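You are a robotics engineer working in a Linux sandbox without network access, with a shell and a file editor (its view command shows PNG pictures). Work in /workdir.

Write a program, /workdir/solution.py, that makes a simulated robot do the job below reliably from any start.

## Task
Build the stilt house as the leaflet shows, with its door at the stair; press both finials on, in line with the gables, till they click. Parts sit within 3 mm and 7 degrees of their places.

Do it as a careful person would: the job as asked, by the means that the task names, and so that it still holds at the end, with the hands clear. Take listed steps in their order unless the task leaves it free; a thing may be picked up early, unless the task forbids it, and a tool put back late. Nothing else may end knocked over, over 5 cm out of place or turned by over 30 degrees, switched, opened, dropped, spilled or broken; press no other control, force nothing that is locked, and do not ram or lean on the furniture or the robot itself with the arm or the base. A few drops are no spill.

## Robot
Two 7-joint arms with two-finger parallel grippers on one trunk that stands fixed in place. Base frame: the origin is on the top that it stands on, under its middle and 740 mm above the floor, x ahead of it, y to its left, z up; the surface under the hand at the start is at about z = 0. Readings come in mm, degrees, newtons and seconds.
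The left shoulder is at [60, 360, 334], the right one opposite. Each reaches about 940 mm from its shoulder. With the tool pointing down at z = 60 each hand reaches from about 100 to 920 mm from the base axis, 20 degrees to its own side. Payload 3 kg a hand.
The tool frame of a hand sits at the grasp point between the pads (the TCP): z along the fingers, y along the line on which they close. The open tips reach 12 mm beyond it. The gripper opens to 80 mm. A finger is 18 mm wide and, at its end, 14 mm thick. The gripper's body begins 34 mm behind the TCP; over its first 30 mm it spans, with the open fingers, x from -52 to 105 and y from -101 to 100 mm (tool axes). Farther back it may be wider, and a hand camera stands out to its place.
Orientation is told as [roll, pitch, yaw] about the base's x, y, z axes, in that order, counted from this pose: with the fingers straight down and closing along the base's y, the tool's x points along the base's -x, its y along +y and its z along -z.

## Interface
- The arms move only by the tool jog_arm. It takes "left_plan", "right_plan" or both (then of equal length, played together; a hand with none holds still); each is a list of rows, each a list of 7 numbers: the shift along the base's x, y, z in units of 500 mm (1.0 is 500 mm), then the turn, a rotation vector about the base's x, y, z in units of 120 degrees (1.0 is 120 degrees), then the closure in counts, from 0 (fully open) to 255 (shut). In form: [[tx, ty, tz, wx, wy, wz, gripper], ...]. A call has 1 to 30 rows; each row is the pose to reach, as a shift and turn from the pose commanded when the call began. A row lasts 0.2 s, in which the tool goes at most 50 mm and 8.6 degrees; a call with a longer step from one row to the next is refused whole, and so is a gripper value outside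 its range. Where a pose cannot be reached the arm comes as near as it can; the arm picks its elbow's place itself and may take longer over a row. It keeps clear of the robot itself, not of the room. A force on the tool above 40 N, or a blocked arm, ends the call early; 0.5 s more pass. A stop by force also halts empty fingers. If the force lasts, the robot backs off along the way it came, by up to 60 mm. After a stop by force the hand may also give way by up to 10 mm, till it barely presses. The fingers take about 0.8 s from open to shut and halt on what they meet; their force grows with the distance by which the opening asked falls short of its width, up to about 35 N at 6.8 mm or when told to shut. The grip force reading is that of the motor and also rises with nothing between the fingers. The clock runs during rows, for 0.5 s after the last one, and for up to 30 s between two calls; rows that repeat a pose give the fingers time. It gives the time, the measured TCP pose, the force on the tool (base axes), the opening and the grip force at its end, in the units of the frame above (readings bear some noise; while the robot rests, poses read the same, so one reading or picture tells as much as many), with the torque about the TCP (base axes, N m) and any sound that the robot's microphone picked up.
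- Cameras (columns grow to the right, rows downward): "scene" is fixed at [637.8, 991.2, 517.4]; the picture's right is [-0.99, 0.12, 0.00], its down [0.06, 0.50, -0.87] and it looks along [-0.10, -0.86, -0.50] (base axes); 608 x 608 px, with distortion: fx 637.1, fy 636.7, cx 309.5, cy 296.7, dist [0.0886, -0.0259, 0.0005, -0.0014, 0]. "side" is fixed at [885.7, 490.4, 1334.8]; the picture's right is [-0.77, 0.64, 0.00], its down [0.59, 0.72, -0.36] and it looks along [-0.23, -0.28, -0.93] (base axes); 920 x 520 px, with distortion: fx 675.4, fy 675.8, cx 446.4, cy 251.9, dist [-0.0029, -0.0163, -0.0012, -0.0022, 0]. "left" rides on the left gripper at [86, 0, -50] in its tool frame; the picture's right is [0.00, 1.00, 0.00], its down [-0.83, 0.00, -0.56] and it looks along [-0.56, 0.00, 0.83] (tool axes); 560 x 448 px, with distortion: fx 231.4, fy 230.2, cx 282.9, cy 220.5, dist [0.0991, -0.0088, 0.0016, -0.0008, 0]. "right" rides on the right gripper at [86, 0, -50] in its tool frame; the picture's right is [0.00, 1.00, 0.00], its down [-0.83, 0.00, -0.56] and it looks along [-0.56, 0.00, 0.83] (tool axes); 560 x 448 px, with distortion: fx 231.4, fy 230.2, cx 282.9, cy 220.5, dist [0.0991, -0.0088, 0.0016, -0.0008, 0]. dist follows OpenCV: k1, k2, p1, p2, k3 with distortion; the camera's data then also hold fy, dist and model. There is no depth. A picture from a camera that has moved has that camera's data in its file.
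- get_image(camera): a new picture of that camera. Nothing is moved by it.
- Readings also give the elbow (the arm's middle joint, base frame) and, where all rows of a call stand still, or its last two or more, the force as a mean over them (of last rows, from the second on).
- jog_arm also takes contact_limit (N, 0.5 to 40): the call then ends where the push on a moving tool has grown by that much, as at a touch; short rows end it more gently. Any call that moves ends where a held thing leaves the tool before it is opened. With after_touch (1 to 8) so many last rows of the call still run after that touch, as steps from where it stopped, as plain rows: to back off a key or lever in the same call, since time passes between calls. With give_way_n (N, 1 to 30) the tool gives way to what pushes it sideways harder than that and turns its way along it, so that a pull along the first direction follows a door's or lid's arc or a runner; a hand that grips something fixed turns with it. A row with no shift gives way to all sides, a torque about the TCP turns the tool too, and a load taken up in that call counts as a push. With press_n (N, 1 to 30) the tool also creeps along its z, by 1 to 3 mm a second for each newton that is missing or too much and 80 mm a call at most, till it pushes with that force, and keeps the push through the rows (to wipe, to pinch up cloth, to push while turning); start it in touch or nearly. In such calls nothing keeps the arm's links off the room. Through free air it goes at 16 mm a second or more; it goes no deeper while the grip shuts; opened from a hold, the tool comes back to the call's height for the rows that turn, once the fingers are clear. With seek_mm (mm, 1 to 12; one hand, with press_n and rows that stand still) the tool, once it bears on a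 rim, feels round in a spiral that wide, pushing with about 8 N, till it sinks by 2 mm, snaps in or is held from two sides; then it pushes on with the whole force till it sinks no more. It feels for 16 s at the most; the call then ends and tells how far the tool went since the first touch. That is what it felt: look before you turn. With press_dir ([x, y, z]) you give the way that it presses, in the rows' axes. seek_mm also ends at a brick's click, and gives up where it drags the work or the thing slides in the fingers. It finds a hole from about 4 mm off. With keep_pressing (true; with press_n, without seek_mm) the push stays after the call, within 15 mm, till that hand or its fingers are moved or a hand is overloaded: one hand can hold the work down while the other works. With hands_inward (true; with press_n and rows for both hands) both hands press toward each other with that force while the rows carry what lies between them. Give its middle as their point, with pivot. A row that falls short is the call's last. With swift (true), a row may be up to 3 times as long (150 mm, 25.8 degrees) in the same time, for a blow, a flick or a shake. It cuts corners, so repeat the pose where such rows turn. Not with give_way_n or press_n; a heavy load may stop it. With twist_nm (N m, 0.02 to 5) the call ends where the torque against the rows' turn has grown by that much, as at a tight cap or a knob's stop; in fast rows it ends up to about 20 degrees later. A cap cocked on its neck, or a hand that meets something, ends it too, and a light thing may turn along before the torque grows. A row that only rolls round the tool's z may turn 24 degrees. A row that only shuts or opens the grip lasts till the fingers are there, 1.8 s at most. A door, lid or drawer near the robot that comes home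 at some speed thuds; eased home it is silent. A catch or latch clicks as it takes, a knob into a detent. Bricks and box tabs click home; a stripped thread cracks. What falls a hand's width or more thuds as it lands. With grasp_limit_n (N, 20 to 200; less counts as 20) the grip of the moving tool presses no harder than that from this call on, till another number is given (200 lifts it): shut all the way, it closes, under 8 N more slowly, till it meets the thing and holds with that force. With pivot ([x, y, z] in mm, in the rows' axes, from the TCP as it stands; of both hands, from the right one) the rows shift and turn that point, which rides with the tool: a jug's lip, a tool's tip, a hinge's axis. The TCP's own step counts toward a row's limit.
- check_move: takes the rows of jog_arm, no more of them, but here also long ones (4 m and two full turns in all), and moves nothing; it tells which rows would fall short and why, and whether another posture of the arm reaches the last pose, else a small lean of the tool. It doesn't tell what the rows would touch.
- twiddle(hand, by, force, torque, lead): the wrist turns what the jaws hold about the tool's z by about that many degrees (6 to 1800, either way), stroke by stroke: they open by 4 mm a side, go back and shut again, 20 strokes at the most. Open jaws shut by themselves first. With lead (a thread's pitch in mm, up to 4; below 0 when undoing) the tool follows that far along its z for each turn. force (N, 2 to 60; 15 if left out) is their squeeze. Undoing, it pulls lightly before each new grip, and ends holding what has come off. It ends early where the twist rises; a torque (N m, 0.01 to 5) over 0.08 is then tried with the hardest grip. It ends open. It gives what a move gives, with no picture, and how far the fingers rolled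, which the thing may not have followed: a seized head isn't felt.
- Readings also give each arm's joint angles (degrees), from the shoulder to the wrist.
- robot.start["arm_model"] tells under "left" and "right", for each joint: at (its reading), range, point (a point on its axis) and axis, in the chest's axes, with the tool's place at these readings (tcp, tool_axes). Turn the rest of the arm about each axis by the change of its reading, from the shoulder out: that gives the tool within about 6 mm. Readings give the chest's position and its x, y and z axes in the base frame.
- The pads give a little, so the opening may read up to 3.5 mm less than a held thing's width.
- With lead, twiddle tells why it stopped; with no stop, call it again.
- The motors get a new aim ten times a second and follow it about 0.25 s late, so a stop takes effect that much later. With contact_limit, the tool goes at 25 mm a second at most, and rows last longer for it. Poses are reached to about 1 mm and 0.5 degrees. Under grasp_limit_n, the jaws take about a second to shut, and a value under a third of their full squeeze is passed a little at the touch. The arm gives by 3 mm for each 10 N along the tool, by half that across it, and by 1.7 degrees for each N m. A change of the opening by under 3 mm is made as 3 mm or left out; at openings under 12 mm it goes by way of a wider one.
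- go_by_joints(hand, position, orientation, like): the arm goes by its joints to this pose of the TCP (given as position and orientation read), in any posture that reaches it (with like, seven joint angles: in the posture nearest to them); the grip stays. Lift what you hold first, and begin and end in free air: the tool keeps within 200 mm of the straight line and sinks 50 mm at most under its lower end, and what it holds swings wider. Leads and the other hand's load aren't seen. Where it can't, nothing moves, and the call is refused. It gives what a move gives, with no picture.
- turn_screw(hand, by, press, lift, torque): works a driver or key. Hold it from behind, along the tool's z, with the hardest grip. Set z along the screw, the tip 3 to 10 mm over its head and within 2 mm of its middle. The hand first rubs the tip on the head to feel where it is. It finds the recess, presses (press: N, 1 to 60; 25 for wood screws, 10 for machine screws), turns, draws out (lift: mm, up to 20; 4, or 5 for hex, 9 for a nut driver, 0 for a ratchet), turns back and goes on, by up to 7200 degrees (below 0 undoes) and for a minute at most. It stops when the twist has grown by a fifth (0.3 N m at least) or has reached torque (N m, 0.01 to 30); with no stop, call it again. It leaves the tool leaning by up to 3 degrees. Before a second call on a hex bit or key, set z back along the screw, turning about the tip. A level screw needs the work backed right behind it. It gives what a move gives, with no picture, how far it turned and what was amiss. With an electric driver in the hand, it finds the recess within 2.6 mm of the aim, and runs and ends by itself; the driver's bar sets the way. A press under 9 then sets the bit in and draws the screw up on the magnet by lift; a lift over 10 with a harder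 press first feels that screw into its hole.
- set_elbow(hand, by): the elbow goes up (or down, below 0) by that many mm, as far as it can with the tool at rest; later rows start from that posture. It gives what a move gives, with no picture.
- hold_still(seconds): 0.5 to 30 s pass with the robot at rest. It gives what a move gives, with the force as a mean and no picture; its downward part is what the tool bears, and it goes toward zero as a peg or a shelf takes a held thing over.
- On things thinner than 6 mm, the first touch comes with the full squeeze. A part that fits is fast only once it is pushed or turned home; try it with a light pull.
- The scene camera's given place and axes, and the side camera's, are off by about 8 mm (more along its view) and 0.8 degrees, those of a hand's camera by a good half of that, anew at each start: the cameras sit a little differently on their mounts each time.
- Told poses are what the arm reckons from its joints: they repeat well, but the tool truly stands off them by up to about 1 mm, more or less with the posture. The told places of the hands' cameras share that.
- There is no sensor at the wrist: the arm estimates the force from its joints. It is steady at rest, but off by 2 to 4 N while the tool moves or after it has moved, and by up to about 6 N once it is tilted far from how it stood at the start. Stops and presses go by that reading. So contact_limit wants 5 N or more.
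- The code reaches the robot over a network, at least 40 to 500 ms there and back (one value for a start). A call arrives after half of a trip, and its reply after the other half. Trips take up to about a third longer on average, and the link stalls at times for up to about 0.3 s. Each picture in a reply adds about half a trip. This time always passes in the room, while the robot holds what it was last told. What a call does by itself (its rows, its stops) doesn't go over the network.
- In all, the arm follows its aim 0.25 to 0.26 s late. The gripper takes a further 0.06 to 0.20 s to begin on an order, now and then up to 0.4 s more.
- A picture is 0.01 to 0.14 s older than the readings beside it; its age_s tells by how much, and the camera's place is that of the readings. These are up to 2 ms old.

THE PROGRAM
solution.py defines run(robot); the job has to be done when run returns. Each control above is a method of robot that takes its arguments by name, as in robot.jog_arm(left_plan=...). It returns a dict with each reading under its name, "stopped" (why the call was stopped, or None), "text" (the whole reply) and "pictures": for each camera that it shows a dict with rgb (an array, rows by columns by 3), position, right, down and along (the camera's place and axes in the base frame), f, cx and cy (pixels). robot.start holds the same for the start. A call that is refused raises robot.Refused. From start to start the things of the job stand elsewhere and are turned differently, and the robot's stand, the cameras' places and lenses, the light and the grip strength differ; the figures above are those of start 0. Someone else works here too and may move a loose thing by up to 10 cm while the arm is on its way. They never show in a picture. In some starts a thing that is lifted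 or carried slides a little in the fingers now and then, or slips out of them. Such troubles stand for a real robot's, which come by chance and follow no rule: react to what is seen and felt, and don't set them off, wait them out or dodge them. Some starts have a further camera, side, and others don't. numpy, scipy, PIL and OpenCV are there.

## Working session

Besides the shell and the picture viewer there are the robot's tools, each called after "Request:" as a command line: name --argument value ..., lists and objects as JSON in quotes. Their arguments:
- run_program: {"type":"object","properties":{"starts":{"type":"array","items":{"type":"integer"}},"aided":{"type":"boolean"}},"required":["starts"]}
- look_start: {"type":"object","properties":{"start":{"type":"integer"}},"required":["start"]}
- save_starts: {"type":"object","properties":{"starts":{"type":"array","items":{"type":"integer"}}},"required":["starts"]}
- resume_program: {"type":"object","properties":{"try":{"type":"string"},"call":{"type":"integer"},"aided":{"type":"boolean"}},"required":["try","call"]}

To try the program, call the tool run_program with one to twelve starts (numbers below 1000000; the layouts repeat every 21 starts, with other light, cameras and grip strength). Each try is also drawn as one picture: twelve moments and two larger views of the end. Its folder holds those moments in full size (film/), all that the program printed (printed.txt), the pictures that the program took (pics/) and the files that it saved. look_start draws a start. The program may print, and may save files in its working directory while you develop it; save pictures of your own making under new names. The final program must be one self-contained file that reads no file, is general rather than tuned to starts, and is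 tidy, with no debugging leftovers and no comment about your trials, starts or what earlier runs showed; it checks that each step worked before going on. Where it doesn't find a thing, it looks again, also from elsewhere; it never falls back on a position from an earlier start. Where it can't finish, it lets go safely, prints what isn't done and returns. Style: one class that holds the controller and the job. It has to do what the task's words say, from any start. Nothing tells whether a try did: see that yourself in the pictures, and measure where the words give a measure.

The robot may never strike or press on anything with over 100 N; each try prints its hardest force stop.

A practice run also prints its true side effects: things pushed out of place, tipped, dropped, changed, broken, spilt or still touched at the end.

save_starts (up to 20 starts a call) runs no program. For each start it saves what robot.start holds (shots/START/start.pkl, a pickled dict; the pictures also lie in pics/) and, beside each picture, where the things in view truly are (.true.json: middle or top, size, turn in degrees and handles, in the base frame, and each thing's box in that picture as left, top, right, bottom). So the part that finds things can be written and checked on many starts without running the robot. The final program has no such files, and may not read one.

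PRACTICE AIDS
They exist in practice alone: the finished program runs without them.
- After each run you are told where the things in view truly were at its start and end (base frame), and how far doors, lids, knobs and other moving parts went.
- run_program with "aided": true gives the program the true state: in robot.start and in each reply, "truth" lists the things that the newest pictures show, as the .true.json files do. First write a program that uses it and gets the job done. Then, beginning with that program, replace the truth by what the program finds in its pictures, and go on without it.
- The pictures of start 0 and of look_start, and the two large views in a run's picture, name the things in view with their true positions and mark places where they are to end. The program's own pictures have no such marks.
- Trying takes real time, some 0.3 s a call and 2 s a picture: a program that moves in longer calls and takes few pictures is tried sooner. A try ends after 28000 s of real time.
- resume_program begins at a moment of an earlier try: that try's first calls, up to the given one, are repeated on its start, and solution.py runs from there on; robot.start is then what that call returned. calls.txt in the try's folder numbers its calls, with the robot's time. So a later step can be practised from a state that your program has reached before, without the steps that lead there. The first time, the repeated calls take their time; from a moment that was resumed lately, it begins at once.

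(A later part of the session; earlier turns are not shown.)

View /workdir/runs/053_start242/film.png

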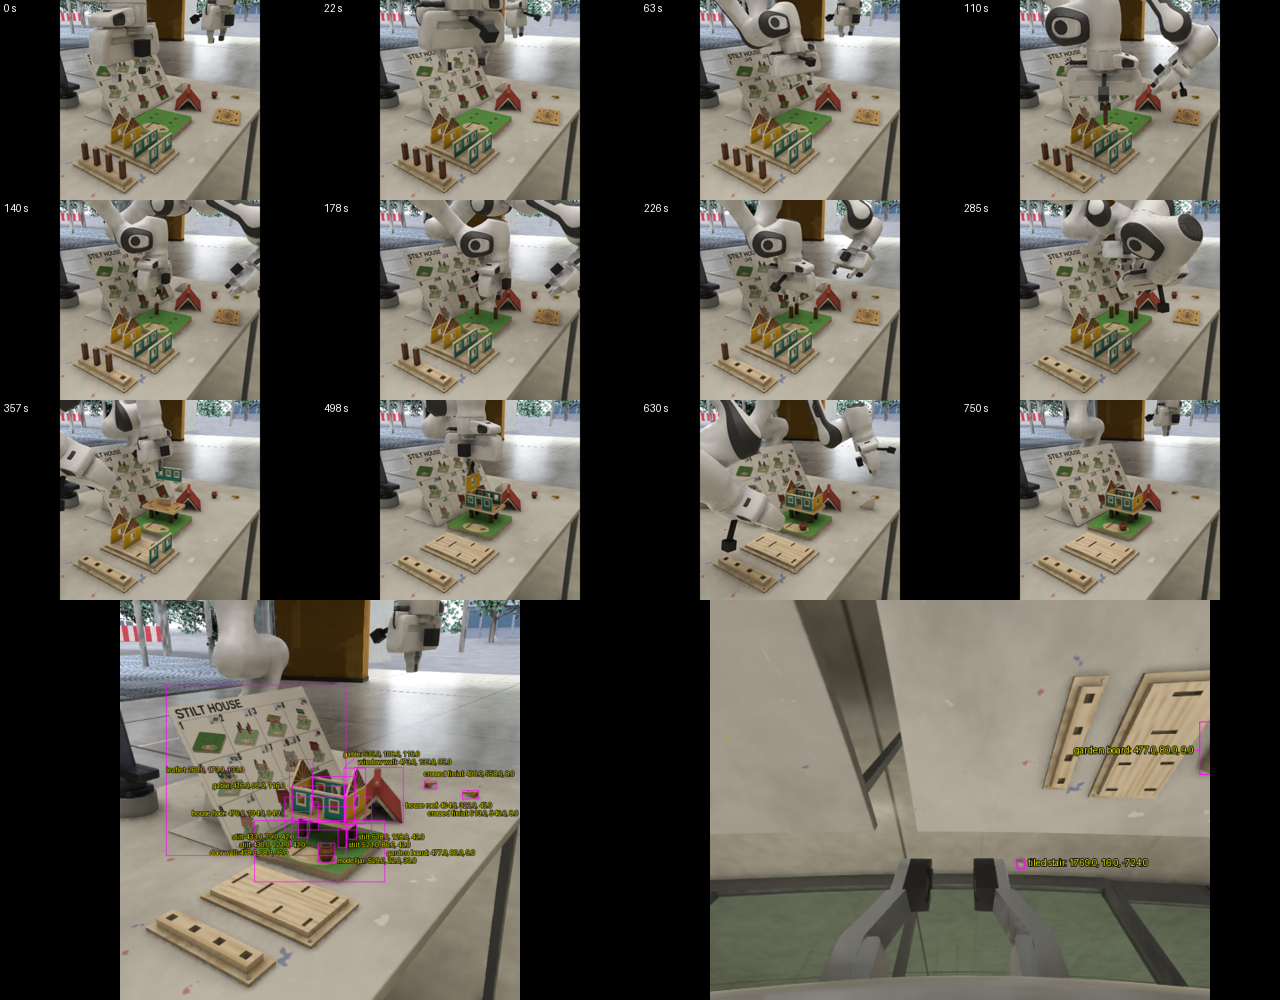

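View /workdir/runs/053_start232/film.png

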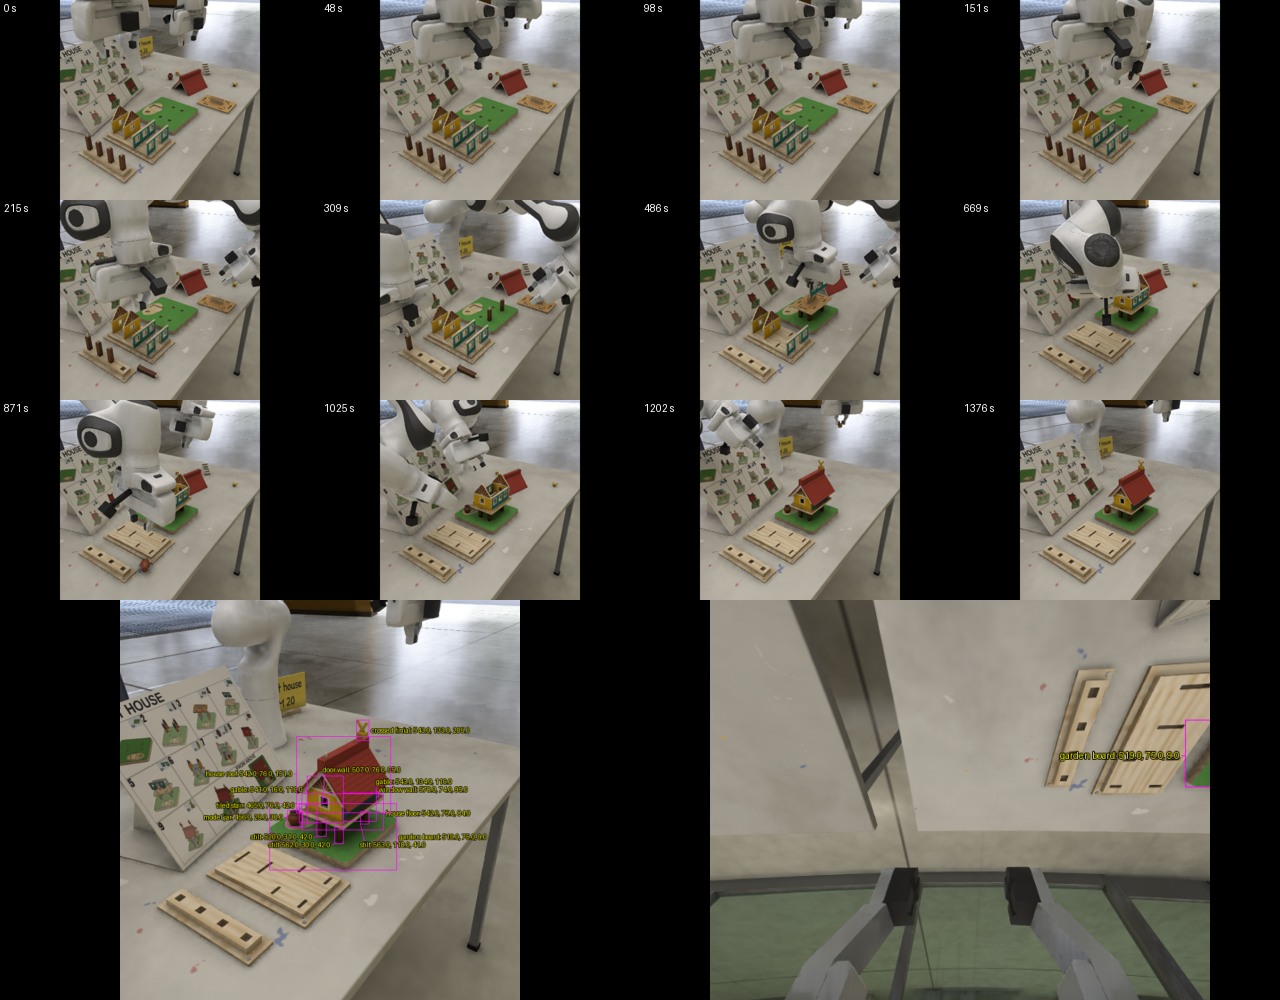

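```bash
cd /workdir; wc -l runs/053_start242/calls.txt; awk '{print substr($0,1,170)}' runs/053_start242/calls.txt | tail -90; ls runs/053_start242/pics | tail -40; ls runs/053_start242/film
```

```text
351 runs/053_start242/calls.txt
262 538.3 s jog_arm
263 541.4 s jog_arm
264 543.2 s jog_arm
265 545.2 s jog_arm
266 550.4 s jog_arm
267 552.8 s go_by_joints
268 557.5 s jog_arm
269 562.3 s jog_arm
270 566.4 s jog_arm
271 566.9 s get_image
272 567.3 s get_image
273 572.5 s jog_arm
274 572.7 s get_image
275 573.1 s get_image
276 575.7 s jog_arm
277 577.9 s jog_arm
278 579.0 s jog_arm
279 581.6 s jog_arm
280 581.9 s get_image
281 582.3 s get_image
282 585.5 s jog_arm
283 590.8 s jog_arm
284 595.6 s jog_arm
285 595.9 s get_image
286 597.0 s jog_arm
287 600.3 s jog_arm
288 601.5 s jog_arm
289 603.6 s jog_arm
290 608.4 s jog_arm
291 610.2 s jog_arm
292 610.5 s get_image
293 612.9 s jog_arm
294 615.7 s jog_arm
295 617.0 s jog_arm
296 619.2 s jog_arm
297 621.6 s jog_arm
298 623.3 s jog_arm
299 625.2 s go_by_joints
300 630.1 s jog_arm
301 632.5 s jog_arm
302 632.8 s get_image
303 634.0 s jog_arm
304 637.2 s jog_arm
305 638.8 s jog_arm
306 640.9 s jog_arm
307 644.3 s jog_arm
308 645.6 s hold_still
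309 646.8 s jog_arm
310 648.2 s go_by_joints
311 653.1 s jog_arm
312 654.8 s jog_arm
313 655.1 s get_image
314 658.2 s jog_arm
315 658.5 s get_image
316 660.0 s go_by_joints
317 663.2 s jog_arm
318 663.4 s get_image
319 670.3 s jog_arm
320 671.4 s jog_arm
321 671.7 s get_image
322 673.2 s go_by_joints
323 676.4 s jog_arm
324 676.6 s get_image
325 680.0 s jog_arm
326 680.2 s get_image
327 688.7 s jog_arm
328 689.9 s jog_arm
329 692.6 s jog_arm
330 694.4 s go_by_joints
331 699.1 s jog_arm
332 699.4 s get_image
333 701.9 s jog_arm
334 703.9 s go_by_joints
335 707.3 s jog_arm
336 707.6 s get_image
337 714.5 s jog_arm
338 716.5 s go_by_joints
339 720.3 s jog_arm
340 722.6 s jog_arm
341 722.8 s get_image
342 725.1 s go_by_joints
343 728.4 s jog_arm
344 728.6 s get_image
345 731.7 s jog_arm
346 732.0 s get_image
347 740.9 s go_by_joints
348 742.2 s jog_arm
349 747.3 s jog_arm
350 748.4 s jog_arm
351 749.6 s jog_arm
313_left.json
313_left.png
314_right.json
314_right.png
316_left.json
316_left.png
317_right.json
317_right.png
322_left.json
322_left.png
323_right.json
323_right.png
328_left.json
328_left.png
335_left.json
335_left.png
346_left.json
346_left.png
357_left.json
357_left.png
359_left.json
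359_left.png
362_left.json
362_left.png
366_left.json
366_left.png
369_left.json
369_left.png
371_left.json
371_left.png
378_right.json
378_right.png
382_right.json
382_right.png
387_left.json
387_left.png
390_left.json
390_left.png
392_left.json
392_left.png
00_0s.png
01_22s.png
02_63s.png
03_110s.png
04_140s.png
05_178s.png
06_226s.png
07_285s.png
08_357s.png
09_498s.png
10_630s.png
11_750s.png
```

```bash
cd /workdir; cat src/p0_head.py src/p3_arm.py src/p4_motion.py
```

```text
"""Builds the stilt house with two arms and their hand cameras.

Every part is known by its shape. Its place is found by laying that shape over the pictures;
grips and ways are then chosen so that hands and arms stay clear of all that stands about.
Lengths are in mm, angles in degrees, and a pose is a 4 x 4 matrix in the base frame.
"""
import contextlib
import functools
import heapq
import itertools
from types import SimpleNamespace as Record

import cv2
import numpy as np
from numpy.linalg import inv, norm
from scipy.ndimage import maximum_filter, uniform_filter
from scipy.spatial import ConvexHull
from scipy.spatial.distance import cdist
from scipy.spatial.transform import Rotation


class StiltHouseBuilder:
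    """The controller of both arms, and the job that it does.

    It works with these kinds of records:
      thing   a part or a fixture: its kind, shape and pose, the seat it is in, and whether it went astray
      seat    a step of the leaflet: the kind of part, the thing that bears it, and its pose there
      arm     an arm's model, joints and tool, with its load; a stance is an arm as it would stand
      view    a picture with its camera
      grasp   the tool's pose on a part, with the width between the pads
      access  an arm's stances low at a part and clear above it
      plan    an arm and a grasp, with the accesses to pick a part up and to set it down
    A mishap raises RuntimeError. That ends the attempt, and the job goes on from what is then seen.
    """

    HANDS = ("left", "right")
    TOOL_DOWN = np.diag([-1.0, 1.0, -1.0, 1.0])
    CAMERA_PLACE = np.array([86.0, 0.0, -50.0])
    CAMERA_AXIS = np.array([-0.56, 0.0, 0.83])
    FULL_OPENING = 80.0
    EMPTY = 0.5  # the opening under which shut fingers hold nothing
    # The ranges of hue and of saturation, and the most brightness, where the table counts as white.
    TINTS = {"any": (0, 0, 1, 0, 0), "grey": (-60, 300, 0, 0.16, 2), "pale": (28, 65, 0.12, 0.33, 2),
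             "green": (80, 135, 0.2, 1, 2), "teal": (140, 195, 0.2, 1, 2), "red": (-12, 12, 0.4, 1, 2),
             "clay": (8, 31, 0.28, 0.9, 2), "brown": (10, 62, 0.27, 0.8, 0.66),
             "tan": (30, 39.5, 0.3, 0.55, 2), "yellow": (38, 52, 0.36, 1, 2)}
    COLOURS = list(TINTS)
    RACKS = {"wall rack": ("window wall", "door wall", "gable", "gable"), "stilt rack": ("stilt",) * 4}
    FIXTURES = (*RACKS, "leaflet")
    # Whence each hand looks over its side: the point aimed at, distance, heading and dip.
    OUTLOOKS = {"right": [((500, -170, 0), 400, 10, 72), ((520, -170, 0), 400, 90, 65),
                          ((490, -130, 0), 420, 160, 58)],
                "left": [((580, 430, 0), 400, 0, 75), ((600, 450, 0), 400, -70, 80),
                         ((520, 200, 0), 420, -90, 70), ((320, 430, 0), 420, -170, 62),
                         ((330, 130, 50), 420, -160, 60)]}
    # Points along the edges of a unit cube.
    CUBE_EDGES = np.array([np.roll((share, a, b), k) for a in (0, 1) for b in (0, 1)
                           for k in range(3) for share in np.linspace(0, 1, 30)])
    DEPTH_GRID = 4  # pixels to a cell of a depth map
    LEAST_MERIT = 0.35  # from which a part counts as made out in the pictures
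    SHALLOW = (9.6, 10.4, 11.2, 12)  # how far the tool stays back from a flat part held by its edges
    SMALL = 45  # the radius up to which a part may be tumbled, or gripped anyhow
    FAIR_COST = 150  # from which it is better to lay a part down and grip it anew
    NUDGES = (0, 0, 2, -2, 4, -4)  # how far aside of its aim, along the pads, a part is set in at each try
    PASSING_SLACK = 12  # how much wider than a part the fingers open when it goes from hand to hand
    TRAVEL_GAP = 14.0  # the room that an arm on its way keeps to all else
    PORCH_HEIGHTS = (170, 240, 310, 390)  # to which a tool rises before it goes across
    LOW_PORCH_HEIGHTS = (100, 135)  # those that are tried first with a part in hand
    ROW_SHIFT, CARRYING_SHIFT, ROW_TURN = 45.0, 16.0, 8.0  # the longest steps from row to row

    def __init__(self, robot):
        self.robot = robot
        self.random = np.random.default_rng(0)
        self.shapes = self.make_shapes()
        self.arms = {hand: self.make_arm(hand) for hand in self.HANDS}
        self.feet = self.foot_balls()
        self.things, self.missing, self.seats = [], [], []
        self.board = self.table = None
        self.clicked = False
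        self.note_readings(robot.start)

    # ------------------------------------------------------------------ the arms

    def make_arm(self, hand):
        start = self.robot.start
        model = start["arm_model"][hand]
        chest = self.pose(start["chest position"])
        chest[:3, :3] = np.transpose(start["chest axes"])
        home = self.pose(model["tcp"])
        home[:3, :3] = Rotation.from_matrix(np.transpose(model["tool_axes"])).as_matrix()
        return Record(name=hand, at=np.array(model["at"]), limits=np.array(model["range"]),
                      points=self.carry(chest, np.array(model["point"])), home=chest @ home,
                      axes=self.unit(np.array(model["axis"]) @ chest[:3, :3].T),
                      eye=np.eye(4), sightings=[], bias=np.zeros(3), white=None,
                      vain=[], view=None, closure=0,
                      load=None, grasp=None, first_grasp=None, width=0, askew=False)

    def note_readings(self, reply):
        for hand, arm in self.arms.items():
            arm.told = self.pose(reply[f"{hand}_position"])
            arm.told[:3, :3] = Rotation.from_euler(
                "xyz", reply[f"{hand}_orientation"], degrees=True).as_matrix()
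            arm.told = arm.told @ self.TOOL_DOWN
            arm.tool = self.moved(arm.told, arm.bias)
            arm.joints = np.array(reply[f"{hand}_joint angles"], float)
            arm.opening = reply[f"{hand}_gripper_width"]
            arm.force = np.array(reply[f"{hand}_wrist_force"], float)
            if arm.load:
                arm.load.pose = arm.tool @ arm.grasp

    def other(self, arm):
        return self.arms["left" if arm.name == "right" else "right"]

    @staticmethod
    def chain(arm, joints):
        """The tool's pose, and a point and the axis of each joint, at these angles."""
        turns = Rotation.from_rotvec(arm.axes * np.radians(joints - arm.at)[:, None]).as_matrix()
        link, points, axes = np.eye(4), np.empty((7, 3)), np.empty((7, 3))
        for k, turn in enumerate(turns):
            points[k] = link[:3, :3] @ arm.points[k] + link[:3, 3]
            axes[k] = link[:3, :3] @ arm.axes[k]
            link[:3, :3] = link[:3, :3] @ turn
            link[:3, 3] = points[k] - link[:3, :3] @ arm.points[k]
        return link @ arm.home, points, axes

    def solve(self, arm, goal, joints, rounds=8):
        """Joint angles near the given ones that reach a pose, or None."""
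        low, high = arm.limits[:, 0] + 2, arm.limits[:, 1] - 2
        for _ in range(rounds):
            tool, points, axes = self.chain(arm, joints)
            shift, turn = self.difference(tool, goal)
            if norm(shift) < 1 and norm(turn) < 0.5:
                return joints
            error = np.concatenate([shift / 300, np.radians(turn)])
            error *= min(1, 0.5 / norm(error))
            rates = np.hstack([np.cross(axes, tool[:3, 3] - points) / 300, axes]).T
            for _ in range(2):
                step = np.degrees(rates.T @ np.linalg.solve(rates @ rates.T + 1e-3 * np.eye(6),
                                                            error))
                stuck = ((joints <= low) & (step < 0)) | ((joints >= high) & (step > 0))
                if not stuck.any():
                    break
                rates[:, stuck] = 0
            joints = np.clip(joints + step, low, high)
        return None

    def posture_for(self, arm, goal):
        """Joint angles for a pose, found from the plain posture that faces it."""
        x, y, _ = goal[:3, 3] - 200 * goal[:3, 2] - arm.points[0]
        joints = np.array([np.degrees(np.arctan2(y, x)) * arm.axes[0, 2], 10, 0, 125, 0, 45, 0])
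        tool, _, axes = self.chain(arm, joints)
        twist = self.twist(tool, goal) * np.sign(axes[6, 2])
        middle = arm.limits[6].mean()
        joints[6] = np.clip((twist - middle + 180) % 360 - 180 + middle, *arm.limits[6])
        return self.solve(arm, goal, joints, rounds=25)

    @staticmethod
    def twist(start, end):
        """The part about the vertical of the turn between two poses."""
        turn = end[..., :2, :3] @ start[:2, :3].T
        return np.degrees(np.arctan2(turn[..., 1, 0] - turn[..., 0, 1], turn[..., 0, 0] + turn[..., 1, 1]))

    def link_balls(self, arm):
        """Rows of middle and radius that enclose the arm from its elbow to its flange."""
        tool, points, axes = self.chain(arm, arm.joints)
        elbow, wrist, flange = points[3], points[4], points[6]
        back = axes[4] * np.sign(axes[4] @ (elbow - wrist))
        balls = [(*points[2], 72), (*elbow, 75), (*wrist, 56)]
        balls += [(*(wrist + back * length), 60) for length in (90, 170, 250, 330)]
        balls += [(*(wrist + back * length + axes[5] * side), 52)
                  for length in (0, 80) for side in (-70, 70)]
        balls += [(*(flange - tool[:3, 2] * length), 52) for length in (50, 105, 145)]
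        return np.array(balls)

    def foot_balls(self):
        """Rows of middle and radius that enclose the columns under both shoulders."""
        return np.array([(x + ahead, y, z, radius) for x, y, _ in
                         (arm.points[0] for arm in self.arms.values())
                         for ahead, z, radius in ((-25, 20, 105), (0, 110, 70), (0, 190, 68),
                                                  (0, 260, 75), (0, 335, 125))])

    def arm_balls(self, arm):
        """Rows of middle and radius that enclose the arm with its hand and its load."""
        hand = np.array([(0, -70, -70, 52), (0, 0, -70, 58), (0, 70, -70, 52), (0, 0, -130, 90),
                         (85, 0, -55, 30), (0, -35, -10, 38), (0, 35, -10, 38)], float)
        if arm.load:
            hand = np.vstack([hand, [*self.carry(arm.grasp, arm.load.shape.middle),
                                     arm.load.shape.radius]])
        hand[:, :3] = self.carry(arm.tool, hand[:, :3])
        return np.vstack([self.link_balls(arm), hand])

    @staticmethod
    def hand_boxes(opening):
        """The hand in its tool frame as boxes by two corners; the first four are the fingers."""
        half = opening / 2
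        return np.array([[(-9.5, half, -10), (9.5, half + 15, 12)],
                         [(-9.5, -half - 15, -10), (9.5, -half, 12)],
                         [(-11, half, -36), (11, half + 26, -10)],
                         [(-11, -half - 26, -36), (11, -half, -10)],
                         [(-21, -102, -52), (21, 102, -34)],
                         [(-32, -104, -105), (32, 104, -52)],
                         [(-53, -18, -88), (-27, 18, -37)],
                         [(70, -16, -90), (107, 16, -43)],
                         [(30, -8, -100), (75, 8, -65)],
                         [(-47, -100, -155), (47, 100, -100)]], float)

    # ------------------------------------------------------------------ moving

    def rows(self, arm, poses):
        """The rows that lead a tool from where it stands through these poses."""
        return [[*(shift / 500).tolist(), *(turn / 120).tolist(), arm.closure]
                for shift, turn in (self.difference(arm.tool, pose) for pose in poses)]

    def line(self, start, end, step=ROW_SHIFT):
        """Poses a row apart on the straight way between two poses."""
        shift, turn = self.difference(start, end)
        count = int(max(norm(shift) / step, norm(turn) / self.ROW_TURN)) + 1
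        return [self.moved(start, shift * k / count, turn * k / count) for k in range(1, count + 1)]

    def note_move(self, reply):
        """Takes in the reply to a move. Tells whether the move went to its end."""
        self.note_readings(reply)
        self.clicked |= any(sound in str(reply.get("heard")) for sound in ("snap", "click"))
        for arm in self.arms.values():
            if arm.load and arm.opening < (self.EMPTY if arm.askew else arm.width - 3.5):
                self.note_slip(arm)
        return not reply["stopped"] and "out of reach" not in reply["text"]

    def note_slip(self, arm):
        """Ends the attempt as the fingers close in: their part has left them, or has turned in them."""
        self.note_readings(self.robot.hold_still(seconds=0.5))
        if arm.opening < self.EMPTY:
            self.lose(arm.load, "has left the fingers")
        arm.askew = True
        raise RuntimeError(f"the {arm.load.kind} has turned in the fingers")

    def jog(self, arm, poses, **options):
        """Leads a tool through poses. Tells whether it went to their end without a stop."""
        for first in range(0, len(poses), 20):
            plan = {f"{arm.name}_plan": self.rows(arm, poses[first:first + 20])}
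            if not self.note_move(self.robot.jog_arm(**plan, **options)):
                return False
        return True

    def change_posture(self, arm, joints):
        """Brings an arm into another posture, with its tool where it is."""
        turn = Rotation.from_matrix((arm.told @ self.TOOL_DOWN)[:3, :3])
        try:
            return self.note_move(self.robot.go_by_joints(
                hand=arm.name, position=arm.told[:3, 3].tolist(),
                orientation=turn.as_euler("xyz", degrees=True).tolist(), like=joints.tolist()))
        except self.robot.Refused:
            arm.vain.append(arm.tool)
            return False

    def glide(self, arm, goal, step=ROW_SHIFT, **options):
        return self.jog(arm, self.line(arm.tool, goal, step), **options)

    def set_opening(self, arm, opening):
        arm.closure = int(round(255 * (1 - min(opening, self.FULL_OPENING) / self.FULL_OPENING)))
        self.jog(arm, [arm.tool])

    def arc(self, arm, start, end, twist):
        """Poses a row apart on a way round the shoulder, turning about the vertical by twist."""
        centre = arm.points[0, :2]
        near, far = (complex(*(pose[:2, 3] - centre)) for pose in (start, end))
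        sweep = np.angle(far / near)
        _, swing = self.difference(start, self.moved(end, turn=(0, 0, -twist)))
        rise = end[2, 3] - start[2, 3]
        length = norm([abs(far) - abs(near), sweep * max(abs(near), abs(far)), rise])
        count = int(max(length / self.ROW_SHIFT, norm([twist, norm(swing)]) / self.ROW_TURN)) + 1
        poses = []
        for share in np.arange(1, count + 1) / count:
            place = near * np.exp(1j * sweep * share) * (1 + (abs(far / near) - 1) * share) - near
            poses.append(self.moved(self.moved(start, turn=swing * share),
                                    (place.real, place.imag, rise * share), (0, 0, twist * share)))
        return poses

    def view_pose(self, target, distance, heading, dip):
        """The tool pose from which the camera looks at a point along a heading, dipping by dip."""
        tool = self.spun(heading) @ self.pose(turn=(0, dip - 56, 0)) @ self.TOOL_DOWN
        camera = self.CAMERA_PLACE + distance * self.CAMERA_AXIS
        return self.moved(tool, np.asarray(target) - tool[:3, :3] @ camera)
```

```bash
cd /workdir; cat src/p91_handle.py src/p92_job.py
```

```text
    # ------------------------------------------------------------------ picking and placing

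    def house(self):
        return [self.board] + [thing for thing in self.things if thing.seat]

    @staticmethod
    def home(seat):
        """The pose of a part that sits in a seat."""
        return seat.base.pose @ seat.pose

    def lose(self, thing, reason):
        """Puts a thing down as missing, and ends the present attempt."""
        self.miss(thing)
        raise RuntimeError(f"the {thing.kind} {reason}")

    def confirm(self, thing, views):
        """Measures a lying part anew, till it stays where it is taken to be."""
        turn = not thing.shape.round or abs(thing.pose[2, 2]) < 0.9
        for _ in range(3):
            start = thing.pose
            merit = self.search_about(thing, views, start, self.spread((2, 2, 0), (0, 0, 3 * turn)),
                                      self.on_level(2, 4 * turn))
            if self.travelled(thing, start) < 2:
                break
        if merit < (0.2 if thing.astray else 0.3):
            self.lose(thing, "is not where it was")

    def way_over(self, tool, heights, steps):
        """Poses from each of some heights over a grip to the next, in steps of these lengths."""
        corners = [self.over(tool, height) for height in heights]
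        return [pose for stretch in zip(corners, corners[1:], steps) for pose in self.line(*stretch)]

    def lift(self, arm, rise):
        """Takes a tool up from a grip, slowly at first."""
        self.jog(arm, self.way_over(arm.tool, (0, 15, 30, min(70, rise), rise), (5, 20, 20, 20)))

    def close_on(self, arm, thing, grasp, poses):
        """Leads open fingers through poses onto a part and shuts them. Tells whether they hold it."""
        opening = arm.opening
        self.jog(arm, poses, contact_limit=9)
        if norm((arm.tool - poses[-1])[:, 3]) < 2.5:
            self.set_opening(arm, 0)
            if max(0 if grasp.rough else grasp.width - 4.5, 1.5) < arm.opening < grasp.width + 3:
                arm.load, arm.askew = thing, grasp.rough
                arm.grasp = arm.first_grasp = inv(arm.tool) @ thing.pose
                arm.width = grasp.width if grasp.rough else min(grasp.width, arm.opening + 1.5)
                return True
            self.set_opening(arm, opening)
        return False

    def grip(self, thing, plan):
        """Comes down on a part and takes hold of it."""
        tool, rise = thing.pose @ plan.grasp.tool, plan.pick.rise
        self.glide(plan.arm, self.over(tool, rise))
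        way = self.way_over(tool, (rise, min(70, rise), 29, 3, 0), (10, 10, 10, 1))
        if not self.close_on(plan.arm, thing, plan.grasp, way):
            plan.arm.vain.append(tool)
            self.lift(plan.arm, rise)
            self.lose(thing, "is not felt where it was seen")

    def approach(self, plan):
        self.set_opening(plan.arm, plan.pick.low.opening)
        self.travel(plan.arm, plan.pick.top)

    def pick(self, thing, plan):
        """Goes to a part, looks whether it is still there, grips it and lifts it."""
        self.approach(plan)
        self.confirm(thing, [self.look(plan.arm)])
        self.grip(thing, plan)
        self.lift(plan.arm, plan.pick.rise)

    def two_views(self, arm):
        """A view of each hand; where they disagree, that of this hand counts."""
        views = [self.look(arm), self.look(self.other(arm))]
        views[0].play, views[1].play = 0.15, 1.0
        return views

    def measure_house(self, views):
        self.fit(views, [(self.house(), self.spread((1.5, 1.5, 0.4), (0.02, 0.02, 0.5)))], (5, 3, 2))

    def both_views(self, arm):
        """A view of each hand, and the house measured anew as the working hand sees it."""
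        views = self.two_views(arm)
        self.measure_house(views)
        if self.merit(self.board, views) < 0.2:
            self.lose(self.board, "is not where it was")
        return views

    def search_load(self, arm, views, slack):
        """Seeks a held part in the plane of the pads, more widely if it has slid. Tells its merit.

        The farther a pose lies from the former one, the better it has to show.
        """
        load, former, found = arm.load, arm.load.pose, []
        for shift, turn, count in ((4, 5, 1200), (12, 5, 5000), (16, 20, 6000), (4, 5, 1200)):
            start, slide = load.pose, self.spread((shift, 0.3, shift), (0.5, turn, 0.5), arm.tool)
            merit = self.search_about(load, views, arm.tool, slide, slack, count)
            found.append((merit - 0.004 * self.travelled(load, former), merit, load.pose))
            if merit > 0.6 and self.travelled(load, start) < 2:
                break
        _, merit, load.pose = max(found, key=lambda each: each[0])
        return merit

    def measure_load(self, arm, views, base=None):
        """Measures how a part sits in the fingers, and where the part that is to bear it is.

        Tells whether the part is made out, and how far it has slid.
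        """
        load, start = arm.load, arm.load.pose
        slack = self.spread((1.5, 0.5, 1.5), (0.7, 2, 0.7), arm.tool)
        merit = self.search_load(arm, views, slack)
        plain = merit > self.LEAST_MERIT + 0.1 * (self.travelled(load, start) > 10)
        if not plain:
            load.pose = start
        groups = [([load], slack)]
        if base:
            groups.append(([base], self.spread((0.4, 0.4, 0.3), (0.1, 0.1, 0.3))))
        if base and base is not self.board:
            groups.append((self.without(self.house(), [base]), self.spread(0.2, 0.05)))
        self.fit(views, groups, (3, 2, 1.5, 1.5))
        arm.grasp = inv(arm.tool) @ load.pose
        return plain, self.travelled(load, start)

    def lower(self, arm, goal, entry):
        """Lowers a held part into its place. Tells how far above it the part has stopped."""
        tool = goal @ inv(arm.grasp)
        high = self.raised(tool, entry + 2)
        if self.glide(arm, high, 5, contact_limit=12):
            self.jog(arm, [high] + self.line(high, self.raised(tool, -0.8), 1.5), contact_limit=8)
        return arm.tool[2, 3] - tool[2, 3]

    def rub_in(self, arm, height, radius):
        """Leads a part that bears on a rim round a spiral, so lightly that what is below stays.

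        The part stands that high above its place; tells how high it stands afterwards.
        """
        level, shares = arm.tool[2, 3] - height, np.linspace(0, 1, 19)
        places = radius * (0.4 + 0.6 * shares) * np.exp(4.5j * np.pi * shares)
        spiral = [self.moved(arm.tool, (place.real, place.imag, 0)) for place in places]
        self.jog(arm, spiral + [arm.tool], press_n=2, press_dir=[0, 0, -1])
        self.glide(arm, self.raised(arm.tool, level - 0.8 - arm.tool[2, 3]), 1.5, contact_limit=8)
        return arm.tool[2, 3] - level

    def release(self, arm, access):
        arm.load = None
        self.set_opening(arm, access.low.opening)
        self.lift(arm, access.rise)

    def put_down(self, plan):
        """Sets a held part down on the table. One that is not made out has to be looked for afterwards."""
        arm, thing, access = plan.arm, plan.arm.load, plan.place
        self.travel(arm, access.top)
        plain, slide = (False, 0) if arm.askew else self.measure_load(arm, [self.look(arm)])
        if slide > 3:
            access = self.way_in(thing, self.raised(plan.pose, 3))
        self.lower(arm, self.raised(plan.pose, -2), 8)
        self.release(arm, access)
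        thing.pose, thing.astray = plan.pose, False
        if not plain:
            self.lose(thing, "may have been laid down askew")

    def drag(self, thing, plan):
        """Draws a part along with a corner of the shut fingers in its window, and then looks for it."""
        arm, shift = plan.arm, (plan.place.low.tool - plan.pick.low.tool)[:3, 3] * (1, 1, 0)
        self.approach(plan)
        self.confirm(thing, [self.look(arm)])
        top, out, tool = (self.over(thing.pose @ plan.grasp.tool, height)
                          for height in (plan.pick.rise, 29, 0))
        self.glide(arm, top)
        self.jog(arm, self.line(top, out, 10) + self.line(out, self.raised(tool, -7), 4), contact_limit=6)
        strokes = int(norm(shift) / 46) + 1
        for _ in range(strokes if norm((arm.tool - tool)[:, 3]) < 8 else 0):
            stroke = [arm.tool] * 4 + self.line(arm.tool, self.moved(arm.tool, shift / strokes), 3)
            if not self.jog(arm, stroke, press_n=5, press_dir=[0, 0, -1], contact_limit=18):
                break
        thing.pose = self.moved(thing.pose, (arm.tool - tool)[:3, 3])
        self.lift(arm, plan.place.rise)
        self.lose(thing, "had to be drawn out")

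    def hand_over(self, plan):
        """Passes a held part to the other hand."""
        giver, taker, thing = plan.first.arm, plan.second.arm, plan.first.arm.load
        self.park(taker)
        self.set_opening(taker, plan.taking.near.opening)
        self.travel(giver, plan.giving.near)
        if not self.try_travel(taker, plan.taking.away):
            raise RuntimeError("the hands do not get together")
        self.measure_load(giver, self.two_views(taker))
        if not self.hands_fit(self.present_grasp(giver), plan.second.grasp, 2):
            raise RuntimeError(f"the {thing.kind} has slid too far in the fingers")
        tool = thing.pose @ plan.second.grasp.tool
        self.glide(taker, tool @ self.pose((0, 0, -60)))
        taken = self.close_on(taker, thing, plan.second.grasp, self.line(taker.tool, tool, 10))
        leaver, stances = (giver, plan.giving) if taken else (taker, plan.taking)
        leaver.load = None
        self.set_opening(leaver, stances.near.opening)
        self.glide(leaver, leaver.tool @ inv(stances.near.tool) @ stances.away.tool, 15)
        if not taken:
            raise RuntimeError(f"the other hand does not get hold of the {thing.kind}")
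        self.measure_load(taker, self.two_views(taker))

    def bring_over(self, arm, seat, twin):
        """Carries a held part high over its seat, and looks at it from new sides till it is plain."""
        thing, watcher = arm.load, self.other(arm)
        for _ in range(3):
            access = self.way_in(thing, self.home(seat) @ twin)
            self.travel(arm, access.top)
            self.post_watcher(thing, access, seat.entry + 7)
            plain, slide = self.measure_load(arm, self.both_views(arm), seat.base)
            if plain and slide < 5:
                break
            watcher.vain.append(watcher.tool)

    def hover(self, arm, seat, twin):
        """Holds a part just over its seat and measures both there. Returns the stances for going in.

        A gable comes down a little farther out, so that it passes the ends of the walls.
        """
        access = self.way_in(arm.load, self.home(seat) @ twin)
        outward = (seat.kind == "gable") * self.unit((self.home(seat) - seat.base.pose)[:2, 3])
        for _ in range(3):
            self.glide(arm, self.moved(access.low.tool, (*4 * outward, seat.entry + 7)), 15, contact_limit=12)
            _, slide = self.measure_load(arm, self.both_views(arm), seat.base)
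            access = self.way_in(arm.load, self.home(seat) @ twin)
            if slide < 4:
                break
        return access

    def goes_in(self, arm, seat, aim):
        """Lowers a held part toward a seat and rubs it in if need be. Tells whether it is in."""
        height = self.lower(arm, aim, seat.entry)
        for radius in () if seat.kind == "finial" else (2, 3.2):
            if 1.3 < height < seat.entry + 3:
                height = self.rub_in(arm, height, radius)
        return height < 0.35 * seat.entry

    def insert(self, arm, seat, twin):
        """Sets a held part into its seat. If it stays out, it is lifted and tried a little aside."""
        thing = arm.load
        self.bring_over(arm, seat, twin)
        top = arm.tool[2, 3]
        try:
            for nudge in self.NUDGES:
                access = self.hover(arm, seat, twin)
                goal = self.home(seat) @ twin
                along_pads = self.unit(np.cross(access.low.tool[:3, 1], (0, 0, 1)))
                if self.goes_in(arm, seat, self.moved(goal, nudge * along_pads)):
                    self.release(arm, access)
                    thing.pose = goal
                    return
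            arm.vain.append(arm.tool)
            raise RuntimeError(f"the {thing.kind} does not go in")
        except RuntimeError:
            self.lift(arm, max(30, top - arm.tool[2, 3]))
            raise

    def way_in(self, thing, goal):
        """The stances for setting a held part down at a pose."""
        plan = self.plan_move(thing, [goal])
        if not plan:
            raise RuntimeError(f"the {thing.kind} has slid too far in the fingers")
        return plan.place

    def check_seat(self, arm, thing):
        """Measures a part that was let go, and notes whether it sits in a seat.

        It may have caught on a rim: a pose farther off is taken if it shows clearly better.
        """
        anchor, pose = self.board.pose, thing.pose
        views = self.both_views(arm)
        thing.pose = self.board.pose @ inv(anchor) @ pose
        if thing.kind == "finial":
            self.measure_roof(views, thing)
        turn = not thing.shape.round
        slack, tilts = self.spread(1.5, (2, 2, 3 * turn)), self.spread(1.5, (3, 3, 2 * turn))
        self.fit(views, [([thing], slack)], (4, 3, 2, 1.5, 1.5))
        pose, merit = thing.pose, self.merit(thing, views)
        if thing.kind == "finial" or self.search_about(thing, views, pose, tilts, slack) < merit + 0.08:
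            thing.pose = pose
        self.settle(thing)
        if self.merit(thing, views) < self.LEAST_MERIT or not thing.seat:
            self.lose(thing, "is not seen in its seat")

    def measure_roof(self, views, finial):
        """Measures how far the roof, with its finials, has slid along its ridge."""
        roof, = self.of_kind("roof")
        group = [roof] + [each for each in self.of_kind("finial") if each.seat or each is finial]
        self.fit(views, [(group, self.spread((3, 0.2, 0.2), 0.1, roof.pose))], (6, 4, 3, 2, 1.5))

    def roof_slip(self):
        """The shift by which the roof stands off its seat along its ridge."""
        roof, = self.of_kind("roof")
        home = self.home(roof.seat)
        return home[:3, 0] * (home[:3, 0] @ (roof.pose - home)[:3, 3])

    def sits(self, thing, seat):
        """Whether a part sits in a seat. A loose finial may be turned anyhow, and slide with the roof."""
        seen = inv(self.home(seat)) @ thing.pose @ self.nearest_twin(thing, seat)
        loose, turn = seat.kind == "finial" and not seat.clicked, abs(self.twist(np.eye(4), seen))
        off = (seen[:3, 3] - (0, 0, 2 * loose)) * (0.4 if seat.kind in ("roof", "finial") else 1, 1, 1)
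        return (norm(off) < 2.5 + loose and self.lean(seen) < 6 + 4 * loose
                and (turn < 6 or loose or thing.shape.round))
< truncated lines 304-306 >
...otes the seat that a part sits in. One that bears others takes on the seat's sides."""
        seats = (seat for seat in self.seats if seat.kind == thing.kind and self.sits(thing, seat))
        thing.seat = next(seats, None)
        if thing.seat and any(seat.base is thing for seat in self.seats):
            thing.pose = thing.pose @ self.nearest_twin(thing, thing.seat)

    def nearest_twin(self, thing, seat):
        """The turn that leaves a part looking the same and brings it most in line with a seat."""
        return min(thing.shape.twins, key=lambda twin: abs(self.twist(self.home(seat), thing.pose @ twin)))

    def plan_turn(self, finial, seat):
        """A way to take a finial by its cross and turn it in line, within the wrist's range; or None."""
        cross = self.pose((0, 0, 26.5), (0, 0, 90)) @ self.TOOL_DOWN
        grasps = [Record(tool=twin @ cross, width=4, rough=False, cost=0) for twin in finial.shape.twins]
        arms, nearest, known = list(self.arms.values()), self.nearest_twin(finial, seat), {}
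        for twin in (nearest, nearest @ self.spun(180)):
            for plan in self.options(finial, [self.home(seat) @ twin], arms, grasps, known, picking=True):
                if self.in_reach(finial, plan, known):
                    poses = self.line(plan.pick.low.tool, plan.place.low.tool)
                    plan.twin, plan.turning = twin, self.follow(plan.pick.low, poses)
                    if plan.turning:
                        return plan
        return None

    def turn_and_press(self, arm, seat, twin):
        """Turns a held finial in line, and presses it ever harder till it clicks.

        The hand also keeps the roof from sliding along its ridge, and draws it back if it has.
        """
        slip = self.roof_slip()
        tool = self.moved(arm.tool, -slip, (0, 0, self.twist(arm.load.pose, self.home(seat) @ twin)))
        if not self.glide(arm, tool, 1):
            arm.vain.append(arm.tool)
            raise RuntimeError("the finial does not turn in line")
        for thing in [seat.base] + [each for each in self.of_kind("finial") if each.seat]:
            thing.pose = self.moved(thing.pose, -slip)
        self.clicked = seat.clicked
        for force in (8, 12, 16, 20, 25, 30, 30):
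            if not self.clicked:
                self.jog(arm, [self.raised(tool, arm.tool[2, 3] - tool[2, 3])] * 8, press_n=force)
        seat.clicked = self.clicked

    def press_on(self, finial, seat):
        """Takes a finial that sits loose on its peg, presses it home and checks that it sits."""
        if not (plan := self.plan_turn(finial, seat)):
            raise RuntimeError("no hand can turn the finial")
        self.approach(plan)
        self.post_watcher(finial, plan.pick, 0, *plan.turning, plan.place.top)
        self.check_seat(plan.arm, finial)
        self.grip(finial, plan)
        try:
            self.turn_and_press(plan.arm, seat, plan.twin)
        finally:
            self.release(plan.arm, plan.place)
        finial.pose = self.home(seat) @ plan.twin
        self.check_seat(plan.arm, finial)
        if not seat.clicked:
            raise RuntimeError("the finial does not click")

    # ------------------------------------------------------------------ the job

    def make_seats(self):
        """The leaflet's steps: each part, what bears it, its place there, and how deep it goes in."""
        steps = [("stilt", "board", (x, y, 6), 0, 12) for y in (44, 2) for x in (-44, 44)]
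        steps += [("floor", "board", (0, 23, 66), 0, 11),
                  ("window wall", "floor", (0, 35.5, 8), 0, 8),
                  ("door wall", "floor", (0, -35.5, 8), 0, 8),
                  ("gable", "floor", (-59.5, 0, 8), 90, 8), ("gable", "floor", (59.5, 0, 8), 90, 8),
                  ("jar", "board", (47, -62, 13), 0, 5), ("stair", "board", (0, -53.5, 13), 0, 5),
                  ("roof", "floor", (0, 0, 40.3), 0, 12),
                  ("finial", "roof", (-57, 0, 82), 0, 8), ("finial", "roof", (57, 0, 82), 0, 8)]
        return [Record(kind=kind, base=self.of_kind(base)[0], entry=entry, clicked=False, mishaps=0,
                       pose=self.pose(place, (0, 0, yaw))) for kind, base, place, yaw, entry in steps]

    def of_kind(self, kind):
        return [thing for thing in self.things if thing.kind == kind]

    def twins(self, seat):
        """The ways in which a part may go into its seat; a finial first goes on loose, turned anyhow."""
        if seat.kind == "finial":
            return [self.pose((0, 0, 2.5), (0, 0, yaw)) for yaw in range(0, 360, 20)]
        return self.shapes[seat.kind].twins

    def goals(self, seat):
        return [self.home(seat) @ twin for twin in self.twins(seat)]

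    def lay_aside(self, thing, plan):
        if not self.holder(thing):
            self.pick(thing, plan)
        self.put_down(plan)

    def pass_on(self, thing, plan):
        """Hands a part over; one that lies is only picked up, and measured for a new plan."""
        if self.holder(thing):
            self.hand_over(plan)
        else:
            self.pick(thing, plan.first)
            self.measure_load(plan.first.arm, [self.look(plan.first.arm)])

    def plan_regrip(self, thing, goals):
        """A move that lays a part down so that one hand can then bring it to a goal, or None."""
        known = {}
        return self.plan_aside(thing, self.first_rests(thing.kind)[0],
                               lambda: self.plan_move(thing, goals, None, self.FAIR_COST, known))

    def plan_tumble(self, thing):
        """A move that turns a small part which is upside down as far back as can be done; or None."""
        sides = [self.pose(turn=way * tilt * axis)
                 for tilt in (25, 45, 72, 105) for way in (1, -1) for axis in np.eye(3)[:2]
                 if thing.shape.radius < self.SMALL and self.lean(thing.pose) > max(99, tilt + 20)]
        return next(filter(None, (self.plan_aside(thing, side) for side in sides)), None)

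    def can_lift(self, thing):
        return self.plan_move(thing, [thing.pose], self.grasps(thing.shape) + self.rough_grasps(thing))

    def clear_neighbour(self, thing, goals):
        """Lays aside a loose part that hinders another one, where it lies or at its goal."""
        places = np.array([self.middle(thing), goals[0][:3, 3]])
        loose = sorted(filter(self.is_loose, self.standing(thing)),
                       key=lambda each: cdist(self.corners(each), places).min())
        stuck = not self.can_lift(thing)
        for count in range(1, 6 if stuck else 3):
            with self.supposing(loose[:count], self.pose((0, 0, -1000))):
                helps = self.can_lift(thing) if stuck else (
                    self.plan_move(thing, goals, dearest=self.FAIR_COST) or self.plan_regrip(thing, goals))
            for other in loose[count - 1::-1] if helps else []:
                least = cdist([self.middle(other)], places).min() + 50
                if plan := self.plan_aside(other, other.pose,
                                           lambda: cdist([self.middle(other)], places).min() > least):
                    self.lay_aside(other, plan)
                    return True
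        return False

    def shut_in(self):
        """The parts on the table that no hand would get at, once the steps before their own are done."""
        used, found = [], []
        with contextlib.ExitStack() as built:
            for seat in self.seats:
                part = self.without(self.of_kind(seat.kind), used)[0]
                if self.lowest(part) < 3 and not self.plan_move(part, [part.pose]):
                    found.append(part)
                built.enter_context(self.supposing([part], self.home(seat)))
                used.append(part)
        return found

    def clear_site(self):
        """Lays aside what the house would shut in."""
        for thing in self.shut_in():
            if plan := self.plan_move(thing, [thing.pose]) and self.plan_aside(thing, thing.pose):
                self.lay_aside(thing, plan)

    def set_down(self, arm):
        """Frees a hand. Its part is laid down as it was laid out if that can be done, or else as it hangs.

        If the way it seems to hang allows for neither, that is not trusted any more.
        """
        thing = arm.load
        if plan := self.plan_aside(thing, self.first_rests(thing.kind)[0]):
            self.put_down(plan)
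            return
        for height in (0, 10, 25):
            if plan := self.plan_aside(thing, self.TOOL_DOWN @ arm.grasp, height=height):
                self.put_down(plan)
                self.lose(thing, "had to be laid down as it hung")
        arm.grasp, arm.askew = arm.first_grasp, True
        raise RuntimeError(f"there is no room for the {thing.kind}")

    def empty_hands(self):
        for arm in self.arms.values():
            if arm.load:
                self.set_down(arm)

    def make_way(self, thing, goals):
        """Does one thing toward bringing a part to a goal, if one hand cannot do that at once."""
        holder = self.holder(thing)
        if (holder or thing.astray) and (plan := self.plan_pass(thing, goals)):
            self.pass_on(thing, plan)
        elif plan := self.plan_regrip(thing, goals):
            self.lay_aside(thing, plan)
        elif holder:
            self.set_down(holder)
        elif plan := self.plan_tumble(thing):
            self.lay_aside(thing, plan)
            self.lose(thing, "had to be tipped over")
        elif thing.astray and (plan := self.plan_aside(thing, thing.pose)):
            self.lay_aside(thing, plan)
        elif thing.astray and (plan := self.plan_drag(thing)):
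            self.drag(thing, plan)
        elif thing.astray and (plan := self.plan_aside(thing, thing.pose, grasps=self.rough_grasps(thing))):
            self.lay_aside(thing, plan)
        elif thing.astray and (plan := self.can_lift(thing)):
            self.pick(thing, plan)
            self.set_down(plan.arm)
        elif not self.clear_neighbour(thing, goals):
            if not (plan := self.plan_pass(thing, goals)):
                return False
            self.pass_on(thing, plan)
        return True

    def candidates(self, seat):
        """The parts for a seat: one that is held, at first one that lies on the board, or else all."""
        things = [thing for thing in self.of_kind(seat.kind) if not thing.seat]
        things.sort(key=lambda thing: (thing.astray, -thing.pose[0, 3]))
        on_board = [thing for thing in things if thing.astray and seat.mishaps < 4
                    and abs(self.carry(inv(self.board.pose), self.middle(thing))[:2]).max() < 110]
        return [thing for thing in things if self.holder(thing)] or on_board or things

    def choose(self, seat):
        """A part for a seat and a plan for it, after making way for it if need be.

        If there is none, the part is looked at anew, and grips at finer steps are tried next time.
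        """
        dearest = self.FAIR_COST
        for rounds_left in range(10, -1, -1):
            things, goals = self.candidates(seat), self.goals(seat)
            for thing in things:
                if plan := self.plan_move(thing, goals, dearest=dearest):
                    return thing, plan
            if dearest == np.inf:
                break
            if rounds_left < 2 or not any(self.make_way(thing, goals) for thing in things):
                dearest = np.inf
        seat.mishaps += 3
        things[0].shape.grasps, things[0].shape.grasp_step = None, 5
        self.empty_hands()
        self.lose(things[0], "cannot be gripped")

    def fill(self, seat):
        """Brings a part into a seat while the other hand watches, and checks that it sits."""
        thing, plan = self.choose(seat)
        twin = self.twins(seat)[plan.index]
        if not self.holder(thing):
            self.post_watcher(thing, plan.place, seat.entry + 7, plan.pick.low, plan.pick.top)
            self.pick(thing, plan)
        seat.clicked = False
        self.insert(plan.arm, seat, twin)
        self.check_seat(plan.arm, thing)

    def occupant(self, seat):
        return next((thing for thing in self.things if thing.seat is seat), None)

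    def open_seats(self):
        return [seat for seat in self.seats
                if not self.occupant(seat) or (seat.kind == "finial" and not seat.clicked)]

    def work_on(self, seat):
        """Does what is next for a seat. After a mishap the job goes on from how things then are."""
        try:
            if any(arm.askew or arm.load.kind != seat.kind or seat.mishaps % 3 == 2
                   for arm in self.arms.values() if arm.load):
                self.empty_hands()
            if not any(thing.seat or self.holder(thing) for thing in self.things):
                self.clear_site()
            if self.occupant(seat):
                self.press_on(self.occupant(seat), seat)
            else:
                self.fill(seat)
        except (RuntimeError, self.robot.Refused) as mishap:
            seat.mishaps += 1
            if seat.mishaps > 19:
                raise
            print(f"Trying again: {mishap}.")
        self.find_missing()

    def inspect(self):
        """Looks at the finished house from all round."""
        views = self.look_about(self.middle(self.board) + (0, 0, 90), 290, 40, 3)
        self.check_things(self.house(), views)
        self.find_missing()

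    def centre_roof(self):
        """Draws the roof back by a finial if it stands off its seat."""
        for seat in self.seats[:-3:-1] * 2:
            if not self.open_seats() and norm(self.roof_slip()) > 0.7:
                self.work_on(seat)

    def build(self):
        """Does the leaflet's steps in their order, until a look at the house finds nothing amiss."""
        self.take_stock()
        self.seats = self.make_seats()
        for _ in range(3):
            while seats := self.open_seats():
                self.work_on(seats[0])
            self.centre_roof()
            self.inspect()
            if not self.open_seats():
                return
        raise RuntimeError("parts keep leaving their seats")

    def clear_hands(self):
        """Sets down what a hand still holds, and takes both hands away."""
        for _ in range(3):
            with contextlib.suppress(RuntimeError, self.robot.Refused):
                self.empty_hands()
        for arm in self.arms.values():
            with contextlib.suppress(RuntimeError, self.robot.Refused):
                self.back_off(arm)
                self.park(arm)

    def run(self):
        try:
            self.build()
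        except (RuntimeError, self.robot.Refused) as trouble:
            left = ", ".join(seat.kind for seat in self.open_seats()) if self.seats else "all parts"
            print(f"Not done, since {trouble}. Not in place: {left or 'nothing that is known of'}.")
        self.clear_hands()


def run(robot):
    StiltHouseBuilder(robot).run()
```

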